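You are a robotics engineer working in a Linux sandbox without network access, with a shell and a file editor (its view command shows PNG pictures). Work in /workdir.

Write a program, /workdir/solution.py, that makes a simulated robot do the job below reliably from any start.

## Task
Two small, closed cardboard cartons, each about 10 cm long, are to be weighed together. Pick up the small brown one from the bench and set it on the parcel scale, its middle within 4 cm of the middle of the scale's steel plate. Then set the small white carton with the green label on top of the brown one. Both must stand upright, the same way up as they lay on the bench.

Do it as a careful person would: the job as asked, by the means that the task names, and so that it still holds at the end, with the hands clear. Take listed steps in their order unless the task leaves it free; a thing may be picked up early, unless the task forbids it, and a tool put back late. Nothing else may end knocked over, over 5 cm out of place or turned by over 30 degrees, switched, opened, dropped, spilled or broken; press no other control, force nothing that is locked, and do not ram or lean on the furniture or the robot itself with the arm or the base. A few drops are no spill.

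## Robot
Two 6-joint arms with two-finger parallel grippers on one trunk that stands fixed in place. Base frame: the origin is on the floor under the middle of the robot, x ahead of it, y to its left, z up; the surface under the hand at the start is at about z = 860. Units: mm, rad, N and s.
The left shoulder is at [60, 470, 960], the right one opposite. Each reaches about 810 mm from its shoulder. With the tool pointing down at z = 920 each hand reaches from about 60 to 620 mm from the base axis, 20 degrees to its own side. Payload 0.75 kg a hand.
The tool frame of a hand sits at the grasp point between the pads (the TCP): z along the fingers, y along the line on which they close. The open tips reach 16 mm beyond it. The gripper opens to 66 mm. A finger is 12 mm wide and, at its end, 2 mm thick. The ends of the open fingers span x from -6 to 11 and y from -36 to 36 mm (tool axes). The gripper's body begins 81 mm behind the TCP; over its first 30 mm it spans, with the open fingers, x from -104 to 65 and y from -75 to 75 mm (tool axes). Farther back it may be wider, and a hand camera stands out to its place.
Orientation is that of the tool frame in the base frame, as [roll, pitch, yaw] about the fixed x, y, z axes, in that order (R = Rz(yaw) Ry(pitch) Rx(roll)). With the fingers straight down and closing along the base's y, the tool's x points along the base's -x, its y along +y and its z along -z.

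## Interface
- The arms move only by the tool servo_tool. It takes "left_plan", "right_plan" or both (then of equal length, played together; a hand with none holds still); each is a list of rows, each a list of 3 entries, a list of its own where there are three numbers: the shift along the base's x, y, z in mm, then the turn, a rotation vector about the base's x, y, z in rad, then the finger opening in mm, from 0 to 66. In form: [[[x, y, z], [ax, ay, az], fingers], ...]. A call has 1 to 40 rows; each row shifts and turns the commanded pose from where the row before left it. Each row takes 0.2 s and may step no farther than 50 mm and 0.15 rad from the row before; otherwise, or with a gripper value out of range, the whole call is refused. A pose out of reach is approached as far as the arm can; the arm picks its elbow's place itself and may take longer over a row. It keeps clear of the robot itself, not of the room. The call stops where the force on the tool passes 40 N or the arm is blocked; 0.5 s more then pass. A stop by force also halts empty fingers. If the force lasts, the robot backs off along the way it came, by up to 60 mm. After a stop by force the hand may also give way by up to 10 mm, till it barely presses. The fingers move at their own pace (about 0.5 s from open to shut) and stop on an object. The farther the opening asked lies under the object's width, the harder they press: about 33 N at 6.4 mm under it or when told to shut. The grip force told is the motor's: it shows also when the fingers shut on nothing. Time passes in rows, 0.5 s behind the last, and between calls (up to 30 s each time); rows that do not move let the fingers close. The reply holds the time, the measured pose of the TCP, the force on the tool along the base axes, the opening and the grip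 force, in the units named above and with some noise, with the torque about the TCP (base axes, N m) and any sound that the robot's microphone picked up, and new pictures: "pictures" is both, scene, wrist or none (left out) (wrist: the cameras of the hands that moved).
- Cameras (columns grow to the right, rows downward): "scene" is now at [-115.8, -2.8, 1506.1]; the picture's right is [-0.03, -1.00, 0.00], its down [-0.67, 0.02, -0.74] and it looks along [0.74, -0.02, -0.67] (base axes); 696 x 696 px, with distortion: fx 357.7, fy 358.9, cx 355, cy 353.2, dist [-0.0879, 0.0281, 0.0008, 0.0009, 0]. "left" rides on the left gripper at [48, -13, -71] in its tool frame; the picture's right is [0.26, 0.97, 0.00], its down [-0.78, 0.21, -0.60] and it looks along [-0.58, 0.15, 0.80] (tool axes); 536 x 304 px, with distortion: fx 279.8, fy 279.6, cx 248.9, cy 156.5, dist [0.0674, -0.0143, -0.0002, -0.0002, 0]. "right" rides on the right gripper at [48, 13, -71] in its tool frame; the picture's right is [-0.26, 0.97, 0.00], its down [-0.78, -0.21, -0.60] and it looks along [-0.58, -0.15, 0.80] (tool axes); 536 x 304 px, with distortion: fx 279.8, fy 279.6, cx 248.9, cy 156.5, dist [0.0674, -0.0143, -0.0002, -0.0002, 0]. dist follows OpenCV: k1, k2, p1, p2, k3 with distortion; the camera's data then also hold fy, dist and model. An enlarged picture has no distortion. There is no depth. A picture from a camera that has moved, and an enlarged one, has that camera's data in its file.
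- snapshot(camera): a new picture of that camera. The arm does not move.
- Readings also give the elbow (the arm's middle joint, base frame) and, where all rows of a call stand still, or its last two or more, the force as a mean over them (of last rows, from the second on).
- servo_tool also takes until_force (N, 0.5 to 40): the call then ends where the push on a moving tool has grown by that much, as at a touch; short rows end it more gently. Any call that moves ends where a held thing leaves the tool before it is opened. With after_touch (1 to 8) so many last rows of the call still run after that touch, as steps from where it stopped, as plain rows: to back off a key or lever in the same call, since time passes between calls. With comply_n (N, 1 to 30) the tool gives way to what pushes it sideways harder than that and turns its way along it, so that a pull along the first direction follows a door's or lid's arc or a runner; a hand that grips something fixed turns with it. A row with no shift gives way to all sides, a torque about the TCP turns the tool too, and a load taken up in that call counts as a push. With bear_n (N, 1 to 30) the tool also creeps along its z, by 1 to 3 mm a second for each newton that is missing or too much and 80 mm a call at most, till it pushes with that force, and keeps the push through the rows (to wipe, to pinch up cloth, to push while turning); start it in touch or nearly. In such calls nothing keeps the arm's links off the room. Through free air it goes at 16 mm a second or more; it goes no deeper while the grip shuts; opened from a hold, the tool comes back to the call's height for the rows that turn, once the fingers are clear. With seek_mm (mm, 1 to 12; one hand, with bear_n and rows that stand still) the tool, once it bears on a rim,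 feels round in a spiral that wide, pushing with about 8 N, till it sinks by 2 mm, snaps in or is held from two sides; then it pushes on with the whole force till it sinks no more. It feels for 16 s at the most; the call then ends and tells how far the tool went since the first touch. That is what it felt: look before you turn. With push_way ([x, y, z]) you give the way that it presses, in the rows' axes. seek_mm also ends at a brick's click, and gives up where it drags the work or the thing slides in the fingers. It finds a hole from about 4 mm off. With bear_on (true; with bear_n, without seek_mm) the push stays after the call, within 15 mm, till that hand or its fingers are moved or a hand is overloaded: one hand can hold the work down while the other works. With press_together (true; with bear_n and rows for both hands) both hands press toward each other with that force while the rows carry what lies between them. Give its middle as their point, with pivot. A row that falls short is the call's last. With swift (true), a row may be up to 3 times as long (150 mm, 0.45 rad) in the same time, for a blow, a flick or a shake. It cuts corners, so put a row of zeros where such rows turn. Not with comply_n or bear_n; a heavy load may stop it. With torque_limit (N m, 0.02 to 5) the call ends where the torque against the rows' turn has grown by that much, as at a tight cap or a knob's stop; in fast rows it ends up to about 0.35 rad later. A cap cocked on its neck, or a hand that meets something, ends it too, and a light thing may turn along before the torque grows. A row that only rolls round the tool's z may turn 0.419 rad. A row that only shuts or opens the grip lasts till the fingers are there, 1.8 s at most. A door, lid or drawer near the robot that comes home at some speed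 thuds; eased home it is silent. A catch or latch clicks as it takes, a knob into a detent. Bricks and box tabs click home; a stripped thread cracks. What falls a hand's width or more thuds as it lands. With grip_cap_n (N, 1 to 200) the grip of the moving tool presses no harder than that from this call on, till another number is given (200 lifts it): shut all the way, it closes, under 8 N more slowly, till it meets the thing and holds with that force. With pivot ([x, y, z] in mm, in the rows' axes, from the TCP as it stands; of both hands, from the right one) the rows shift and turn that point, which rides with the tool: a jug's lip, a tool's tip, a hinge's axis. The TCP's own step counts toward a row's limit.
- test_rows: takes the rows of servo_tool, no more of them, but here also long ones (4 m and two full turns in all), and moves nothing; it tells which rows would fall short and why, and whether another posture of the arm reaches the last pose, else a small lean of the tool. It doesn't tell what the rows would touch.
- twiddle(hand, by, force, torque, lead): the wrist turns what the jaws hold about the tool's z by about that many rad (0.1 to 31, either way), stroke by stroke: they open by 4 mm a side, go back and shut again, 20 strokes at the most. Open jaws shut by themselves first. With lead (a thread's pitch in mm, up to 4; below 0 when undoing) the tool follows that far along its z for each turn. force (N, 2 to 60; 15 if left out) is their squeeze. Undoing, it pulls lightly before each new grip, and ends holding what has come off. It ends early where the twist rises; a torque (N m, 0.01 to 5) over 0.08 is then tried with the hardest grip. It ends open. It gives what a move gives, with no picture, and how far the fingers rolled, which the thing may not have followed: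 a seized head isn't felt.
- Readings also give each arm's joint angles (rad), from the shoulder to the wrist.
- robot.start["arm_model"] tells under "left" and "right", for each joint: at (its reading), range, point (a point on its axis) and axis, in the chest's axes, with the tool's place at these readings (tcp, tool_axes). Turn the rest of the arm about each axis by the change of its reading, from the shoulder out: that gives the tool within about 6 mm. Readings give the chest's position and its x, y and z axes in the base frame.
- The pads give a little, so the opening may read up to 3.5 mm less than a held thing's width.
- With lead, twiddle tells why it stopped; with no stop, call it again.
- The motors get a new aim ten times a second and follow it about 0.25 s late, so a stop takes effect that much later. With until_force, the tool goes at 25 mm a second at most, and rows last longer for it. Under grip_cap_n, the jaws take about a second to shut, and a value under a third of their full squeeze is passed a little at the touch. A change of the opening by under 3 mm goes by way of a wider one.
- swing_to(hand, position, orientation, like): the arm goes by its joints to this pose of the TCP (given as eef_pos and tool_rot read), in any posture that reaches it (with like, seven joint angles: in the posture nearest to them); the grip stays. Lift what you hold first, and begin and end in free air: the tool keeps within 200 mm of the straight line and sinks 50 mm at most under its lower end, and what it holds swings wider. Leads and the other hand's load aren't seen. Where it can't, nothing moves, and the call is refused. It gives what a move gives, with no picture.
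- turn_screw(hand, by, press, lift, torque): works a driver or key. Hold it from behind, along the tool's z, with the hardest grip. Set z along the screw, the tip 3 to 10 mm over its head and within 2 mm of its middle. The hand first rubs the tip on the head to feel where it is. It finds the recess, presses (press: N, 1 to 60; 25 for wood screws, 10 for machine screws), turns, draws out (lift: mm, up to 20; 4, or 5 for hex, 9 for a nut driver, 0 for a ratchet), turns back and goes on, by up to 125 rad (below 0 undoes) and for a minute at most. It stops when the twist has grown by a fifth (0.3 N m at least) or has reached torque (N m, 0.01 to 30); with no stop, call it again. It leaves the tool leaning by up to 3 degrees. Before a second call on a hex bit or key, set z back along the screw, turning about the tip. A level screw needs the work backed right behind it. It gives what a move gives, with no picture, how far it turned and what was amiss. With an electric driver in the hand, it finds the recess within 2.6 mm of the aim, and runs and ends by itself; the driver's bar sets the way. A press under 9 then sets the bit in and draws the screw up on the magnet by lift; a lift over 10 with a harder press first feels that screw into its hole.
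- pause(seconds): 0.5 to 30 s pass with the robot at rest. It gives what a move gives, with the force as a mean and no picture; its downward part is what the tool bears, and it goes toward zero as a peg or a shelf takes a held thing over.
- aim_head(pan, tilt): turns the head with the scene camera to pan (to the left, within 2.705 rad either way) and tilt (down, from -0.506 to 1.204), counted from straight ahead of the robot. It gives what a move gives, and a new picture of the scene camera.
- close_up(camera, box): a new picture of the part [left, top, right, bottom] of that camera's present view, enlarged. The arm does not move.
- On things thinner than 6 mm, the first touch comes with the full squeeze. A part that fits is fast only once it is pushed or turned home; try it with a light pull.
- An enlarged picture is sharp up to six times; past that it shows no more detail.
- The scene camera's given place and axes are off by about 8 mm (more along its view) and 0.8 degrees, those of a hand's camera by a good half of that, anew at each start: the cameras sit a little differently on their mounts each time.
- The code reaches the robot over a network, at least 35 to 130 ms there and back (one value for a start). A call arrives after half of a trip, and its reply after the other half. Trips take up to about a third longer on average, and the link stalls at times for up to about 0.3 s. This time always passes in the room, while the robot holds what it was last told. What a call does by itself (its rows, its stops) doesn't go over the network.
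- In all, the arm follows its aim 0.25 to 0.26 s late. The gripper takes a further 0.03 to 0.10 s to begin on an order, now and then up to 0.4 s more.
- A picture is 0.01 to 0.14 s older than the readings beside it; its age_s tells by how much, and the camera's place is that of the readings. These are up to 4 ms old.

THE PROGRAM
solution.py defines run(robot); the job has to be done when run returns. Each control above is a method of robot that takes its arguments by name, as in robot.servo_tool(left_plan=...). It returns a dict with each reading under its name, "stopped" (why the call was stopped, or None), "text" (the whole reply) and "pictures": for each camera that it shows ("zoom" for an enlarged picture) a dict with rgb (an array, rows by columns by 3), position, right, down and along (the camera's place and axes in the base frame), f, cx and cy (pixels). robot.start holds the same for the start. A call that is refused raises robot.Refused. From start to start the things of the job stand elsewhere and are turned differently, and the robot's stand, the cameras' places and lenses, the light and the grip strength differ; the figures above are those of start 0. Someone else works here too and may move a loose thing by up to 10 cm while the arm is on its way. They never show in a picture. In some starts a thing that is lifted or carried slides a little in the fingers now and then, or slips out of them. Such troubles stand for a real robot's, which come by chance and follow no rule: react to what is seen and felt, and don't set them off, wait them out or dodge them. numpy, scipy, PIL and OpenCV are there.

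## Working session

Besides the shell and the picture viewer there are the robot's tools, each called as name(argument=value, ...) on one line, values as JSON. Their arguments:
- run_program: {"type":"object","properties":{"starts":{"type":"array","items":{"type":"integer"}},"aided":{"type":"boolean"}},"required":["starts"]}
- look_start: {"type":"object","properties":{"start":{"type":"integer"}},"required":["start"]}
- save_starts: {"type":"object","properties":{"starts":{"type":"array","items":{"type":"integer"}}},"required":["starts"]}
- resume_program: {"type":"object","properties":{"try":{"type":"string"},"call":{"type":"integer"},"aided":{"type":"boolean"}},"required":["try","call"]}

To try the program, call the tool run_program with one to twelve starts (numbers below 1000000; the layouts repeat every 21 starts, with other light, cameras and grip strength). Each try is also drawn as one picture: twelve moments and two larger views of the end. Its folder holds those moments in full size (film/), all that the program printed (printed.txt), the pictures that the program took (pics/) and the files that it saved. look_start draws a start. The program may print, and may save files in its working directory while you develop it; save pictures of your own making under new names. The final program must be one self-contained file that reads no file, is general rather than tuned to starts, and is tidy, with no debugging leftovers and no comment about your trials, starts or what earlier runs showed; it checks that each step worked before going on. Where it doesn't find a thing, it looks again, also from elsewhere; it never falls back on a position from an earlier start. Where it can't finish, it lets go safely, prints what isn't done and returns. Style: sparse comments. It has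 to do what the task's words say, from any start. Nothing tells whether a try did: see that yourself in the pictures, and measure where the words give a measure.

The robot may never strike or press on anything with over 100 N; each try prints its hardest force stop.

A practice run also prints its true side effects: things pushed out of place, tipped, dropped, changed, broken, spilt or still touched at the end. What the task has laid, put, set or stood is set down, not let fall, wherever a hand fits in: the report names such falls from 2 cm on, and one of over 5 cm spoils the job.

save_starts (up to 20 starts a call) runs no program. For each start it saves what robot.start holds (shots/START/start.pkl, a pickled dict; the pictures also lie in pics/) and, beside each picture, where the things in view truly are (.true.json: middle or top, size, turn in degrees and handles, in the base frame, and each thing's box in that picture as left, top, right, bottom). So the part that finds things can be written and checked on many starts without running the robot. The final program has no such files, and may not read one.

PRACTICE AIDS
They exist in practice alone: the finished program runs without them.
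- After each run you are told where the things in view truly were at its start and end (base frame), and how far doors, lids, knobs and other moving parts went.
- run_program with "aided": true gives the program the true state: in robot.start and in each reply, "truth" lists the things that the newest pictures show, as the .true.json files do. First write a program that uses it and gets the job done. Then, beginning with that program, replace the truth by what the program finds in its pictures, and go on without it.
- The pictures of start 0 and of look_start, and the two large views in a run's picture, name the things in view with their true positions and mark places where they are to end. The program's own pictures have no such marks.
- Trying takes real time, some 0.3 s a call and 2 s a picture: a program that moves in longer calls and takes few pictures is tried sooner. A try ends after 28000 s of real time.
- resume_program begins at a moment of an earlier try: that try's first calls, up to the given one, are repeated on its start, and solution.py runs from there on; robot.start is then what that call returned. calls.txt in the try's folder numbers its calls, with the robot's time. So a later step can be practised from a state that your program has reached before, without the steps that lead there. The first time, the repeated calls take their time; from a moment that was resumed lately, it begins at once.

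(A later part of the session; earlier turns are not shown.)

```bash
cd /workdir && cat src/04_handcam.py src/05_plate.py src/06_head.py
```

```text
class HandCamera:
    """A hand's camera. Its place on the gripper is measured from the outline of the open fingers."""

    # Outer, end and inner edge of a finger in tool axes, y counted from its pad.
    EDGES = np.array([[[14.59, 13.44, -12], [9.26, 2.5, 14]],
                      [[8.5, -0.44, 15.96], [-0.7, 0.22, 14.15]],
                      [[-1.29, 0.15, 13], [-14.88, 3.86, -25]]])

    def __init__(self, side):
        along, right = np.array([-0.577, 0.153 * side, 0.8023]), np.array([0.256 * side, 0.9667, 0])
        self.nominal = pose((48, -13 * side, -71), turn(rotvec(np.array([right, np.cross(along, right), along]).T)))
        self.error = np.zeros(6)
        self.backdrop = None
        self.quality = 0.0

    def mount(self, error=None):
        e = self.error if error is None else error
        return pose(self.nominal[:3, 3] + e[:3], turn(e[3:]) @ self.nominal[:3, :3])

    def edges(self, gap):
        edges = self.EDGES + [0, gap / 2, 0]
        return np.concatenate([edges, (edges * [1, -1, 1])[::-1, ::-1]])

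    def calibrate(self, picture, gap):
        view = View(picture)
        grey = cv2.GaussianBlur(view.rgb.mean(2), (0, 0), 0.7)
        # The fingers are dark in every picture; what lies behind them is bright in at least one.
        self.backdrop = grey if self.backdrop is None else np.maximum(self.backdrop, grey)
        edges = self.edges(gap)
        runs = np.repeat(edges[:, 1] - edges[:, 0], 10, 0)
        points = np.repeat(edges[:, 0], 10, 0) + runs * np.tile(np.linspace(0.15, 0.85, 10), 6)[:, None]

        def outline(error):
            view.T = self.mount(error)
            uv = view.pixels(points)
            run = view.pixels(points + 0.01 * runs) - uv
            return uv, run[:, ::-1] * [-1, 1] / norm(run, axis=1, keepdims=True)

        def contrast(image, uv, out):
            a, b = [cv2.remap(image, (uv + d).astype(np.float32), None, cv2.INTER_LINEAR,
                              borderMode=cv2.BORDER_REPLICATE) for d in (out, -out)]
            return a - b

        log = np.log(self.backdrop + 10)
        shifts = grid(np.arange(-48, 49, 3), np.arange(-48, 49, 3)).reshape(-1, 1, 3)[..., :2]
        trials = []
        for depth in range(-18, 19, 6):
            error = np.r_[self.nominal[:3, 2] * depth, 0, 0, 0]
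            uv, out = outline(error)
            score = contrast(log, uv + shifts, 3 * out).clip(-0.3, 0.5).mean(1)
            trials.append((score.max(), error, uv + shifts[score.argmax()]))
        _, error, target = max(trials, key=lambda trial: trial[0])
        prior = 1 / np.array([4, 4, 5, 0.006, 0.006, 0.006]) ** 2
        for span in (0, 0, 8, 5, 4, 3, 2, 2):
            uv, out = outline(error)
            if span:
                s = np.arange(-span, span + 0.1, 0.25)
                rise = contrast(self.backdrop, uv[:, None] + s[:, None] * out[:, None], 0.75 * out[:, None])
                peak = rise.max(1, keepdims=True)
                share = (rise - peak / 2).clip(0) * (abs(s - s[rise.argmax(1), None]) < 2) + 1e-9
                miss = share @ s / share.sum(1)
                weight = (peak[:, 0] > 12) / (1 + (4 * miss / span) ** 2)
            else:
                miss, weight = ((target - uv) * out).sum(1), np.full(len(uv), 0.1)
            J = np.stack([((outline(error + d)[0] - uv) * out).sum(1) / 1e-4 for d in np.eye(6) * 1e-4], 1)
            error = error + np.linalg.solve(J.T @ (J * weight[:, None]) / 0.4 + np.diag(prior),
                                            J.T @ (weight * miss) / 0.4 - prior * error)
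        if weight.mean() > self.quality:
            self.error, self.quality = error, weight.mean()

    def view(self, picture, tool, gap):
        if gap > OPEN - 1 and self.quality < 0.9:
            self.calibrate(picture, gap)
        view = View(picture, self.mount())
        for finger in self.edges(gap).reshape(2, 6, 3):
            uv = view.pixels(finger)
            ends = [uv[a] + (uv[a] - uv[b]) * 3 for a, b in ((5, 4), (0, 1))]
            cv2.fillPoly(view.hidden, [np.vstack([uv, ends]).round().astype(np.int32)], 1)
        view.hidden = cv2.dilate(view.hidden, np.ones((7, 7)))
        view.T = tool @ view.T
        return view


def plate_candidates(view, centre, reach, yaws):
    """Rectangles of the plate's size that have an edge along each side, best first."""
    cell = 3.0
    span = np.arange(-reach - 180, reach + 180, cell)
    half = (PLATE / 2 / cell).round().astype(int)
    found = []
    for yaw in yaws:
        T = level(centre[0], centre[1], PLATE_Z - 2, yaw)
        image, seen = view.flatten(T, span, span, 1)
        log = np.log(cv2.GaussianBlur(image, (0, 0), 0.8) + 25)
        log = 3 * log - 2 * log.mean(2, keepdims=True)
        gy, gx = [norm(g, axis=2) * cv2.erode(seen, np.ones((5, 5))) for g in np.gradient(log, axis=(0, 1))]
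        ends = cv2.dilate(cv2.blur(np.tanh((gx - gy).clip(0) / 0.07), (1, 2 * half[1] - 8)), np.ones((1, 5)))
        sides = cv2.dilate(cv2.blur(np.tanh((gy - gx).clip(0) / 0.07), (2 * half[0] - 8, 1)), np.ones((5, 1)))
        four = np.array([np.roll(ends, s * half[0], 1) for s in (1, -1)]
                        + [np.roll(sides, s * half[1], 0) for s in (1, -1)])
        inner = cv2.blur(np.tanh((gx + gy) / 0.1), tuple(2 * half - 14))
        score = (four.mean(0) + four.min(0)) / 2 - inner
        score[abs(span) > reach] = score[:, abs(span) > reach] = -1
        i, j = np.unravel_index(cv2.blur(score, (3, 3)).argmax(), score.shape)
        found.append((float(score[i, j]), T @ pose((span[j], span[i], 2))))
    return sorted(found, key=lambda item: -item[0])


def fit_plate(view, T):
    """Draws the plate's outline onto the edges in the picture. Returns the pose and the share found of each side."""
    along = np.linspace(-0.42, 0.42, 24)
    out = np.repeat([[1, 0, 0], [-1, 0, 0], [0, 1, 0], [0, -1, 0]], len(along), 0)
    rim = (out / 2 + out[:, [1, 0, 2]] * np.tile(along, 4)[:, None]) * np.r_[PLATE, 0]
    rise = 0.0
    for span in (16, 12, 8, 5, 4, 3):
        eye = (inv(T) @ view.T)[:3, 3]
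        points = rim - np.outer(((eye - rim) * out).sum(1) > 0, [0, 0, PLATE_RIM])
        s = np.arange(-span - 2, span + 2.1, 0.5)
        colours, seen = view.sample(apply(T, points[:, None] + s[:, None] * out[:, None]))
        log = np.log(cv2.blur(colours, (1, 1)) + 25)
        step = norm(log[:, 8:] - log[:, :-8], axis=2) * seen[:, 4:-4]
        share = (step - 0.7 * step.max(1, keepdims=True)).clip(0) * (abs(s[4:-4] - s[4 + step.argmax(1), None]) < 3)
        miss = share @ s[4:-4] / (share.sum(1) + 1e-9)
        weight = (step.max(1) > 0.07) / (1 + (3 * miss / span) ** 2) ** 2
        ray = points - eye
        J = np.c_[out[:, :2], -(out * ray).sum(1) / ray[:, 2], np.cross(points, out)[:, 2]]
        prior = np.array([1e-3, 1e-3, 4e-3, 1])
        move = np.linalg.solve(J.T @ (J * weight[:, None]) + np.diag(prior),
                               J.T @ (weight * miss) - prior * [0, 0, rise, 0])
        rise += move[2]
        T = T @ level(*move)
    return T, ((step.max(1) > 0.07) & (abs(miss) < 2)).reshape(4, -1).mean(1)


def face_panel(view, T):
    """Turns the plate's frame so that +y points to the dark panel with the display."""
    def darkness(side):
        strip = grid(np.linspace(-125, 125, 30), side * (PLATE[1] / 2 + np.linspace(35, 55, 5)), -20)
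        colours = view.sample(apply(T, strip))[0]
        return -np.median(colours[..., 0])
    return T if darkness(1) > darkness(-1) else T @ level(0, 0, 0, np.pi)


class Sighting:
    """Something level, as the head camera saw it, and the height at which it must be."""

    def __init__(self, head, T, z, range_sd):
        self.head, self.raw, self.z, self.range_sd = head, inv(head.fix) @ T, z, range_sd
        self.felt = None

    def place(self, fix):
        eye, T = apply(fix, self.head.eye), fix @ self.raw
        ray = T[:3, 3] - eye
        stretch = (self.z - eye[2]) / ray[2]
        return level(*(eye + stretch * ray), yaw_of(T)), (stretch - 1) * norm(ray)

    @property
    def T(self):
        return self.place(self.head.fix)[0]


class Head:
    """The scene camera. Its error is worked out from known heights and from where the hands found things."""

    def __init__(self, robot):
        self.robot = robot
        self.aim(0.0, 0.8)

    def aim(self, pan, tilt):
        self.fix, self.sightings = np.eye(4), []
        self.picture = self.robot.aim_head(pan=pan, tilt=tilt)["pictures"]["scene"]
        self.eye = np.array(self.picture["position"], float)

    def view(self, picture=None):
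        view = View(picture or self.picture)
        view.T = self.fix @ view.T
        return view

    def snapshot(self):
        self.picture = self.robot.snapshot(camera="scene")["pictures"]["scene"]

    def zoom(self, point, radius):
        whole = self.view()
        size = np.array(whole.rgb.shape[1::-1])
        half = int(np.clip(radius * whole.f[0] / norm(point - self.eye), size[0] / 12, size.min() / 2))
        u, v = np.clip(whole.pixels(point), half, size - half).astype(int).tolist()
        reply = self.robot.close_up(camera="scene", box=[u - half, v - half, u + half, v + half])
        return self.view(reply["pictures"]["zoom"])

    def calibrate(self):
        def fix_of(error):
            return pose(self.eye + error[:3], turn(error[3:])) @ pose(-self.eye)

        def residuals(error):
            out = list(error / [9, 8, 9, 0.014, 0.014, 0.014])
            for sighting in self.sightings:
                T, miss = sighting.place(fix_of(error))
                out.append(miss / sighting.range_sd)
                if sighting.felt is not None:
                    out.extend((T[:2, 3] - sighting.felt) / 6)
            return out

        self.fix = fix_of(least_squares(residuals, np.zeros(6), x_scale=[1, 1, 1, 1e-3, 1e-3, 1e-3],
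                                        loss="soft_l1", f_scale=2).x)


class Block:
    """An upright box, given by the pose of its top and its size."""

    def __init__(self, top, size):
        self.half = np.asarray(size) / 2
        self.T = top @ pose((0, 0, -self.half[2]))
        self.top = top[2, 3]

    def corners(self):
        return apply(self.T, self.half * np.array(list(product((-1, 1), repeat=3))))

    def distance(self, points, axes=3):
        q = (abs(apply(inv(self.T), points)) - self.half)[..., :axes]
        return norm(q.clip(0), axis=-1) + q.max(-1).clip(None, 0)


def largest(mask):
    labels = cv2.connectedComponents(mask.astype(np.uint8))[1]
    return labels == np.bincount(labels[labels > 0], minlength=2).argmax()


def scale_block(plate):
    return Block(plate @ pose((0, PANEL_DEPTH / 2, 0)), (PLATE[0], PLATE[1] + PANEL_DEPTH, PLATE_Z - BENCH_Z))


class Room:
    """What stands on the bench: known blocks, and columns wherever the picture shows something other than wood."""

    CELL = 10.0
    XS, YS, ZS = np.arange(100, 1000, CELL), np.arange(-700, 800, CELL), np.arange(0, 270, CELL)
    TALL = 14

    def __init__(self, view, blocks, ignored):
        self.blocks = blocks
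        floor = grid(self.XS, self.YS, BENCH_Z)
        log = np.log(cv2.medianBlur(view.rgb, 3) + 10)
        middle = view.sample(grid(np.arange(250, 700, 10), np.arange(-400, 500, 10), BENCH_Z))[0]
        log -= np.median(np.log(middle + 10), axis=(0, 1))
        warmth = log[..., 0] - log[..., 2]
        wood = (log.mean(2) > -0.38) & (warmth > -0.33) & (warmth < 0.25)
        known = np.zeros(wood.shape, np.uint8)
        for corners in [block.corners() for block in blocks] + ignored:
            cv2.fillConvexPoly(known, cv2.convexHull(view.pixels(corners).round().astype(np.int32)), 1)
        other = ~wood & (cv2.dilate(known, np.ones((13, 13))) == 0)
        other = cv2.morphologyEx(other.astype(np.uint8), cv2.MORPH_OPEN, np.ones((5, 5)))
        other |= ~largest(other == 0) & (cv2.morphologyEx(other, cv2.MORPH_CLOSE, np.ones((25, 25))) > 0)

        def lookup(mask, z):
            return cv2.remap(mask.astype(np.uint8), view.pixels(floor + [0, 0, z]).astype(np.float32), None,
                             cv2.INTER_NEAREST)

        bare = largest(cv2.morphologyEx(lookup(other == 0, 0), cv2.MORPH_OPEN, np.ones((5, 5))))
        bench = cv2.morphologyEx((np.cumsum(bare, 1) > 2).astype(np.uint8), cv2.MORPH_CLOSE, np.ones((21, 1)))
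        solid = np.cumprod([lookup(other, z) * bench for z in self.ZS], 0).astype(np.uint8)
        self.free = self.CELL * distance_transform_edt(np.pad(bench * (1 - solid[0]), 1))[1:-1, 1:-1]
        tall = cv2.dilate(solid[self.TALL], np.ones((7, 7)))
        self.low = BENCH_Z + cv2.dilate((self.CELL * solid.sum(0) * (1 - tall)).astype(np.float32), np.ones((5, 5)))
        # Flaps of open boxes lean out over the bench.
        solid[self.TALL:] = tall
        solid[-1, 0, 0] = 1
        self.gap = self.CELL * distance_transform_edt(1 - solid)

    def including(self, block):
        room = copy(self)
        room.blocks = self.blocks + [block]
        return room

    def at(self, field, points):
        index = (points[..., ::-1] - [BENCH_Z, self.YS[0], self.XS[0]]) / self.CELL
        index = np.clip(index[..., -field.ndim:].round().astype(int), 0, np.array(field.shape) - 1)
        return field[tuple(np.moveaxis(index, -1, 0))]

    def crowding(self, points):
        """Cost of how near a set of hand points (last but one axis) comes to things."""
        near = np.min([block.distance(points).min(-1) for block in self.blocks], 0)
        near = np.minimum(near, points[..., 2].min(-1) - BENCH_Z + 5)
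        return ((14 - near).clip(0) / 7) ** 2 + ((30 - self.at(self.gap, points).min(-1)).clip(0) / 12) ** 2

    def height(self, points, margin=22):
        """The height to be cleared at and around these points."""
        height = self.at(self.low, points)
        for block in self.blocks:
            height = np.where(block.distance(points, 2) < margin, np.maximum(height, block.top), height)
        return height
```

```bash
cd /workdir && cat src/07_arm.py src/08_plan.py
```

```text
DOWN = np.diag([-1.0, 1.0, -1.0])
UP = np.array([0.0, 0.0, 1.0])
UPPER_ARM, FOREARM, HAND = 305.9, 300.0, 200.0
REACH = 601.0
STRETCHED = 0.8
# Per joint: its give in rad per N m, and the torques that overcome its friction in either sense.
GIVE = np.array([4, 6.6, 4, 10, 10, 0]) / 1000
FRICTION = np.array([[-0.45, -4.2, -1.9, -0.15, -0.37, -0.05], [0.35, 2.3, 1.4, 0.12, 0.37, 0.05]])
HAND_POINTS = np.array(
    [(x, s * min(35.5 + 0.42 * (14 - z), 66), z) for z in (16, 0, -15, -30, -45, -60) for s in (1, -1)
     for x in (9 + 0.2 * (14 - z), -1 - 0.36 * (14 - z))]
    + list(product((-35, 35), (-75, -25, 25, 75), (-81, -111)))
    + [(x, y, z) for x, z in ((65, -65), (65, -90), (-70, -88), (-104, -95), (-104, -135)) for y in (-25, 25)]
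    + list(product((-35, 35), (-35, 35), (-160, -230))), float)


def hand_points(tools, points=HAND_POINTS):
    return points @ np.swapaxes(tools[..., :3, :3], -1, -2) + tools[..., None, :3, 3]


def shifted(T, shift):
    T = T.copy()
    T[..., :3, 3] += shift
    return T


def in_turns(path):
    """Near full stretch, the friction of a rising shoulder and a folding elbow reads as 40 N, so they take turns."""
    fold = path[0][2]
    for i, (start, end) in enumerate(zip(path, path[1:]), 2):
        if fold > STRETCHED or end[2] < fold + 0.003 or end[1] > start[1]:
            fold = end[2]
            yield end
            continue
        for q in np.linspace(start, end, int(abs(end[2] - start[2]) / 0.06) + 2)[1:]:
            yield np.r_[q[0], q[1] - 0.004, fold - 0.004, q[3:]]
            if q[2] > fold + 0.03 or i == len(path):
                yield np.r_[q[:2], fold, q[3:]]
                yield q
                fold = q[2]


class Linkage:
    """The geometry of one arm. Poses are true ones as far as known; `skew` is how the hand is off its readings."""

    def __init__(self, side):
        self.shoulder = np.array([60.0, 470.0 * side, 960.0])
        self.skew = np.eye(3)

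    def as_read(self, tools):
        tools = tools.copy()
        tools[..., :3, :3] = self.skew.T @ tools[..., :3, :3]
        return tools

    def wrist(self, readings):
        return readings[..., :3, 3] - HAND * readings[..., :3, 2] - self.shoulder

    def span(self, tools):
        return norm(self.wrist(self.as_read(tools)), axis=-1)

    def joints(self, readings):
        """Angles of base, shoulder, elbow, forearm roll, wrist bend and wrist spin."""
        x, y, z = np.moveaxis(self.wrist(readings), -1, 0)
        fold = np.arccos(np.clip((x * x + y * y + z * z - UPPER_ARM ** 2 - FOREARM ** 2) / (2 * UPPER_ARM * FOREARM), -1, 1))
        pitch = np.arctan2(np.hypot(x, y), z) - np.arctan2(FOREARM * np.sin(fold), UPPER_ARM + FOREARM * np.cos(fold))
        azimuth = np.arctan2(y, x)
        ca, sa, c, s = [f(angle)[..., None] for angle in (azimuth, pitch + fold) for f in (np.cos, np.sin)]
        x, y, z = np.moveaxis(readings[..., :3, :3], -2, 0)
        x, y = ca * x + sa * y, ca * y - sa * x
        x, z = c * x - s * z, s * x + c * z
        return np.stack([azimuth, pitch, fold, np.arctan2(y[..., 2], x[..., 2]), np.arccos(z[..., 2].clip(-1, 1)),
                         np.arctan2(z[..., 1], -z[..., 0])], -1)

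    def pose_at(self, q):
        upper = Rotation.from_euler("ZY", q[:2]).as_matrix()
        fore = upper @ turn([0, q[2], 0])
        hand = fore @ Rotation.from_euler("ZYZ", q[3:]).as_matrix()
        return pose(self.shoulder + (UPPER_ARM * upper + FOREARM * fore + HAND * hand)[:, 2], hand)

    def torques(self, q, force, torque):
        """The motors' torques that read as this force and torque."""
        T = self.pose_at(q)
        return -np.array([(self.wrist(U) - self.wrist(T)) @ force / 1000 + rotvec(U @ inv(T)) @ torque
                          for U in map(self.pose_at, q + np.eye(6) * 1e-4)]) / 1e-4

    def friction(self, q):
        """The shoulder's friction grows with the weight on it."""
        return FRICTION * [1, (norm(self.wrist(self.pose_at(q))[:2]) + 70) / 570, 1, 1, 1, 1]

    def strain(self, tools):
        """Cost of holding these tool poses; infinite where the joints don't allow them."""
        span, q = self.span(tools), self.joints(self.as_read(tools))
        bend, spin = q[..., 4], abs(q[..., 5])
        cost = ((span - 535).clip(0) / 22) ** 2 + ((spin - 2).clip(0) / 0.6) ** 2 + ((0.7 - bend).clip(0) / 0.3) ** 2
        return np.where((span < REACH) & (span > 200) & (bend > 0.25) & (bend < 2.1) & (spin < 2.85), cost, np.inf)

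    def within_reach(self, tools):
        wrist = self.wrist(self.as_read(tools))
        out = norm(wrist[..., :2], axis=-1, keepdims=True)
        excess = (out - np.sqrt(REACH ** 2 - wrist[..., 2:] ** 2)).clip(0)
        return shifted(tools, -wrist * [1, 1, 0] * excess / out)

    def polar(self, T):
        wrist = self.wrist(T)
        azimuth = np.arctan2(wrist[1], wrist[0])
        angles = Rotation.from_matrix(turn([0, 0, -azimuth]) @ T[:3, :3] @ DOWN).as_euler("ZYX")
        return np.r_[azimuth, norm(wrist[:2]), wrist[2], angles]

    def sweep(self, start, end, bow):
        """Tool poses from start to end round the shoulder, drawn in by `bow` half-way."""
        s = np.linspace(0, 1, 160)
        q = self.polar(start) + np.outer(s, self.polar(end) - self.polar(start))
        q[:, 1] = np.maximum(q[:, 1] - bow * np.sin(np.pi * s), min(q[0, 1], q[-1, 1], 260))
        tools = np.tile(np.eye(4), (len(s), 1, 1))
        tools[:, :3, :3] = Rotation.from_euler("ZYX", q[:, 3:] + q[:, :1] * [1, 0, 0]).as_matrix() @ DOWN
        wrist = np.c_[q[:, 1] * np.cos(q[:, 0]), q[:, 1] * np.sin(q[:, 0]), q[:, 2]]
        return shifted(tools, self.shoulder + wrist + HAND * tools[:, :3, 2])

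    def route(self, start, end, room, load=np.zeros((0, 3))):
        """A way between two poses that rises over low things and passes tall ones."""
        if room is None:
            return self.sweep(start, end, 0)
        points = np.vstack([HAND_POINTS, load])
        routes = []
        for bow in (0, 50, 100, 160):
            tools = self.sweep(start, end, bow)
            cloud = hand_points(tools, points)
            lift = (room.height(cloud) + CLEARANCE - cloud[..., 2]).max(1).clip(0)
            run = np.r_[0, np.cumsum(norm(np.diff(cloud[..., :2], axis=0), axis=2).max(1))]
            lift = (lift - 1.2 * (abs(run - run[:, None]) - 12).clip(0)).max(1)
            tools = self.within_reach(shifted(tools, np.outer(lift, UP)))
            gap = room.at(room.gap, hand_points(tools, points)).min(1)
            rise, fall = [self.within_reach(shifted(np.tile(T, (20, 1, 1)), np.outer(np.linspace(0, up, 20), UP)))
                          for T, up in ((start, lift[0]), (end, lift[-1]))]
            routes.append((((45 - gap).clip(0) ** 2).mean() + bow / 5 + lift.mean() / 2,
                           np.concatenate([rise, tools, fall[::-1]])))
        return min(routes, key=lambda item: item[0])[1]


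class Arm(Linkage):
    """Drives one arm. Each joint's command leads it by its sag and by the give that its friction takes."""

    def __init__(self, robot, name):
        super().__init__(SIDE[name])
        self.robot, self.name = robot, name
        self.home = pose((230, 520 * SIDE[name], 1080), DOWN)
        self.camera = HandCamera(SIDE[name])
        self.sag, self.stiffness = np.zeros(6), np.ones((2, 6))
        self.opening = OPEN
        self.read(robot.start)
        self.restart()
        self.camera.view(robot.start["pictures"][name], self.tool, self.gap)

    def read(self, reply):
        self.reply = reply
        self.reading = pose(reply[self.name + "_eef_pos"],
                            Rotation.from_euler("xyz", reply[self.name + "_tool_rot"]).as_matrix())
        self.gap = reply[self.name + "_finger_gap"]

    def restart(self):
        self.command, self.aim, self.sense = self.reading, self.reading, np.full(6, 0.5)

    @property
    def tool(self):
        return pose(self.reading[:3, 3], self.skew @ self.reading[:3, :3])

    @property
    def target(self):
        return pose(self.aim[:3, 3], self.skew @ self.aim[:3, :3])

    @property
    def lag(self):
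        return (self.aim - self.reading)[:3, 3]

    @property
    def holding(self):
        return self.opening == 0 and abs(self.gap - CARTON[1] + 1.5) < 5

    def send(self, rows, **options):
        self.read(self.robot.servo_tool(**{self.name + "_plan": rows}, **options))
        trace(self, "play" if np.any(rows[0][0]) else "grip")  #DEV
        if self.reply["stopped"]:
            print(f"The {self.name} arm {self.reply['stopped']}")
            self.restart()
        return not self.reply["stopped"]

    def stand(self, rows, **options):
        self.send([[[0, 0, 0], [0, 0, 0], self.opening]] * rows, **options)

    def grip(self, opening):
        self.opening = opening
        self.stand(4)

    def play(self, tools, free=True):
        """Moves through the poses. Returns whether all rows ran."""
        aims = self.as_read(self.within_reach(np.asarray(tools)))
        path = self.joints(np.concatenate([[self.reading], aims]))
        rows, last = [], path[0].copy()
        for q in in_turns(path) if self.holding else path[1:]:
            turning = abs(q - last) > 0.0015
            self.sense[turning], last[turning] = (q > last)[turning], q[turning]
            drag = (self.friction(q) * self.stiffness * [1 - self.sense, self.sense]).sum(0)
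            command = self.pose_at(q + self.sag + GIVE * drag)
            shift, spin = (command - self.command)[:3, 3], rotvec(command @ inv(self.command))
            n = int(max(norm(shift) / 48, norm(spin) / 0.14)) + 1
            rows += [[(shift / n).tolist(), (spin / n).tolist(), self.opening]] * n
            self.command = command
        self.aim = aims[-1]
        if not all(self.send(rows[first:first + 40]) for first in range(0, len(rows), 40)):
            return False
        self.learn(path[0], free)
        return True

    def learn(self, before, free):
        """Updates the sag from the motors' torques, and in free air also the friction."""
        q = self.joints(self.reading)
        effort = self.torques(q, self.reply[self.name + "_contact_force"], self.reply[self.name + "_wrist_torque"])
        gain = 0.65 if norm(q - before) < 0.3 else 0.9
        self.sag += gain * (self.joints(self.command) - q - GIVE * effort - self.sag)
        if free:
            excess = effort / self.friction(q) - self.stiffness
            telling = (self.sense == [[0], [1]]) & ((excess > 0) | ((q - before) * [[-1], [1]] > 0.004))
            self.stiffness = np.clip(self.stiffness + 0.35 * excess * telling, 0.6, 1.6)

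    def glide(self, target, free=True):
        """Straight to the target in one call."""
        start = self.target
        shift, spin = (target - start)[:3, 3], rotvec(target @ inv(start))
        n = int(max(norm(shift) / 12, norm(spin) / 0.05)) + 1
        return self.play([pose(start[:3, 3] + s * shift, turn(s * spin) @ start[:3, :3])
                          for s in np.arange(1, n + 1) / n], free)

    def settle(self, target, tolerance, tries):
        """Goes to the target, and again until the hand is within the tolerance, given in tool axes."""
        for _ in range(tries):
            if not self.glide(target):
                return False
            if (abs(self.lag @ target[:3, :3]) < tolerance).all():
                break
        return True

    def press_on(self, target, step):
        """Straight to the target in steps. Returns False as soon as something holds the hand back."""
        shift = (target - self.target)[:3, 3]
        way, n = shift / norm(shift), int(norm(shift) / step) + 1
        return all(self.glide(shifted(target, -shift * left / n), free=False) and self.lag @ way < 7
                   for left in range(n - 1, -1, -1))

    def relax(self):
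        self.sense[:] = 0.5
        self.play([self.tool], free=False)

    def follow(self, tools, speed, spin, longest=np.inf):
        """Along the poses, or the first `longest` rows' worth of them. Returns whether their end was reached."""
        turns = Rotation.from_matrix(tools[1:, :3, :3] @ np.swapaxes(tools[:-1, :3, :3], 1, 2)).magnitude()
        time = np.r_[0, np.cumsum(np.maximum(norm(np.diff(tools[:, :3, 3], axis=0), axis=1) / speed, turns / spin))]
        end = time[-1] if time[-1] < 1.5 * longest else longest
        s = np.linspace(0, np.pi, int(end * np.pi / 2) + 3)[1:]
        rows = np.searchsorted(time, end * (1 - np.cos(s)) / 2).clip(0, len(tools) - 1)
        return self.play(tools[rows]) and end == time[-1]

    def travel(self, end, room):
        return self.follow(self.route(self.target, end, room), 42, 0.13)

    def park(self, room):
        for _ in range(3):
            if norm((self.reading - self.home)[:3, 3]) < 25 or self.travel(self.home, room):
                return
            self.glide(shifted(self.tool, 40 * UP))
        raise Failure(f"the {self.name} arm is blocked")

    def look(self):
        self.stand(1, pictures="wrist")
        return self.camera.view(self.reply["pictures"][self.name], self.tool, self.gap)

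    def sight(self, carton, expected, reach):
        """Finds a carton of known orientation in the hand's picture and learns the hand's skew from it."""
        view = self.look()
        T, match = carton.fit(view, expected, 0.025) if reach < 40 else (None, 0)
        if match < 0.9:
            T, match = carton.search_near(view, expected, reach)
        error = expected[:3, :3] @ T[:3, :3].T
        trace(self, "sight", match=match, T=T, expected=expected)  #DEV
        if match < 0.8 or norm(rotvec(error @ self.skew)) > 0.25:
            return None
        self.skew = error @ self.skew
        return pose(self.reading[:3, 3] + error @ (T - self.reading)[:3, 3], expected[:3, :3])

    def inspect(self, carton, held):
        """The held carton's pose in the tool. It is measured anew where its label shows, since it may slide."""
        view = self.look()
        best = held, 0.7
        for slide in (0, 6, 12, 18, 24):
            T, match = carton.fit(view, self.tool @ held @ pose(-slide * UP), 0.06)
            T = inv(self.tool) @ T
            if match > best[1] and abs(T[1, 3]) < 3 and abs(T[1, 1]) > 0.985:
                best = T, match
            if best[1] > 0.88:
                break
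        trace(self, "inspect", match=best[1], T=best[0], expected=held)  #DEV
        return best[0]


def grasp_pose(tilt, shift, depth, lean=0.0):
    """The tool in the frame of a lid, fingers closing across it and tilted towards its +x."""
    return pose((shift, 0, -depth), turn([lean, 0, 0]) @ turn([0, -tilt, 0]) @ DOWN)


def grasp_cost(tilt, shift, depth, lean=0.0):
    steep = (tilt / (0.6 if tilt > 0 else 0.45)) ** 2
    return steep + steep ** 2 / 2 + (shift / 15) ** 2 + (GRASP_DEPTH - depth) / 4 + (lean / 0.05) ** 2


GRASPS = list(product(np.radians(np.arange(-35, 58, 5)), (-24, -12, 0, 12, 24), (GRASP_DEPTH, 12), (0, -0.12, 0.12)))
GRASP_POSES = np.array([grasp_pose(*g) for g in GRASPS])
GRASP_COSTS = np.array([grasp_cost(*g) for g in GRASPS])
PLAIN = np.array([g[1:] == (0, GRASP_DEPTH, 0) for g in GRASPS])
HALF_TURN = level(0, 0, 0, np.pi)
Move = namedtuple("Move", "cost arm pick grasp place final")


def costs(arm, room, lids, grasps, headroom=(30,)):
    """Cost of each grasp (last axis) on each lid pose, including the room needed to come from above."""
    tools = np.asarray(lids)[..., None, :, :] @ grasps
    cost = arm.strain(tools)
    for up in headroom:
        span = arm.span(shifted(tools, up * UP))
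        cost += np.where(span < REACH + 12, ((span - 560).clip(0) / 22) ** 2, np.inf)
    fit = np.isfinite(cost)
    cloud = hand_points(tools[fit])
    cost[fit] += room.crowding(cloud) + ((30 - room.at(room.gap, cloud + [0, 0, 50]).min(-1)).clip(0) / 15) ** 2
    return cost


def plan(arms, room, lid, goals, dislike, headroom, shunned):
    """The next move: straight to one of the goal poses, or to a spot from where the other arm gets it there."""
    picks = [lid, lid @ HALF_TURN]
    pick, finish, moves = {}, {}, []
    for arm in arms:
        pick[arm] = costs(arm, room, picks, GRASP_POSES) + GRASP_COSTS
        for other, tool in shunned:
            if other is arm:
                alike = (np.array(picks)[:, None] @ GRASP_POSES)[..., :3, :] - tool[:3]
                pick[arm] += 3 * np.exp(-(norm(alike * [4, 4, 4, 0.05], axis=(2, 3))) ** 2)
        finish[arm] = costs(arm, room, goals, GRASP_POSES, headroom) + dislike[:, None]
        total = pick[arm].min(0) + finish[arm].min(0)
        g = total.argmin()
        moves.append(Move(total[g], arm, picks[pick[arm][:, g].argmin()], GRASPS[g],
                          goals[finish[arm][:, g].argmin()], True))
    spots = grid(np.arange(230, 620, 30), np.arange(-270, 330, 30), BENCH_Z + LID).reshape(-1, 3)
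    spots = spots[np.min([block.distance(spots, 2) for block in room.blocks], 0) > 45]
    relays = np.array([[level(*spot, yaw) for yaw in np.arange(24) * np.pi / 12] for spot in spots])
    foot = hand_points(relays, grid((-50, 0, 50), (-30, 30)).reshape(-1, 3))
    space = np.min([block.distance(foot, 2) for block in room.blocks] + [room.at(room.free, foot) - 10], 0).min(-1)
    cramped = np.where(space > 18, ((55 - space).clip(0) / 20) ** 2, np.inf)
    relays, cramped = relays[np.isfinite(cramped).any(1)], cramped[np.isfinite(cramped).any(1)]
    for first, second in product(arms, arms):
        if len(relays) == 0 or min(move.cost for move in moves) < RELAY_COST + pick[first].min():
            continue
        best = np.argsort(pick[first].min(0))[:5]
        put = costs(first, room, relays, GRASP_POSES[best]) + pick[first].min(0)[best]
        onward = (finish[second].min(0) + GRASP_COSTS)
        usable = np.flatnonzero(PLAIN)[np.argsort(onward[PLAIN])[:8]]
        take = (costs(second, room, relays, GRASP_POSES[usable]) + onward[usable]).min(-1)
        way = sum(norm(relays[..., :3, 3] - T[:3, 3], axis=-1) for T in (lid, goals[0]))
        total = put.min(-1) + np.minimum(take, np.roll(take, 12, 1)) + cramped + way / 400 + RELAY_COST
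        i, j = np.unravel_index(total.argmin(), total.shape)
        g = best[put[i, j].argmin()]
        moves.append(Move(total[i, j], first, picks[pick[first][:, g].argmin()], GRASPS[g], relays[i, j], False))
    move = min(moves, key=lambda move: move.cost)
    return move if np.isfinite(move.cost) else None
```

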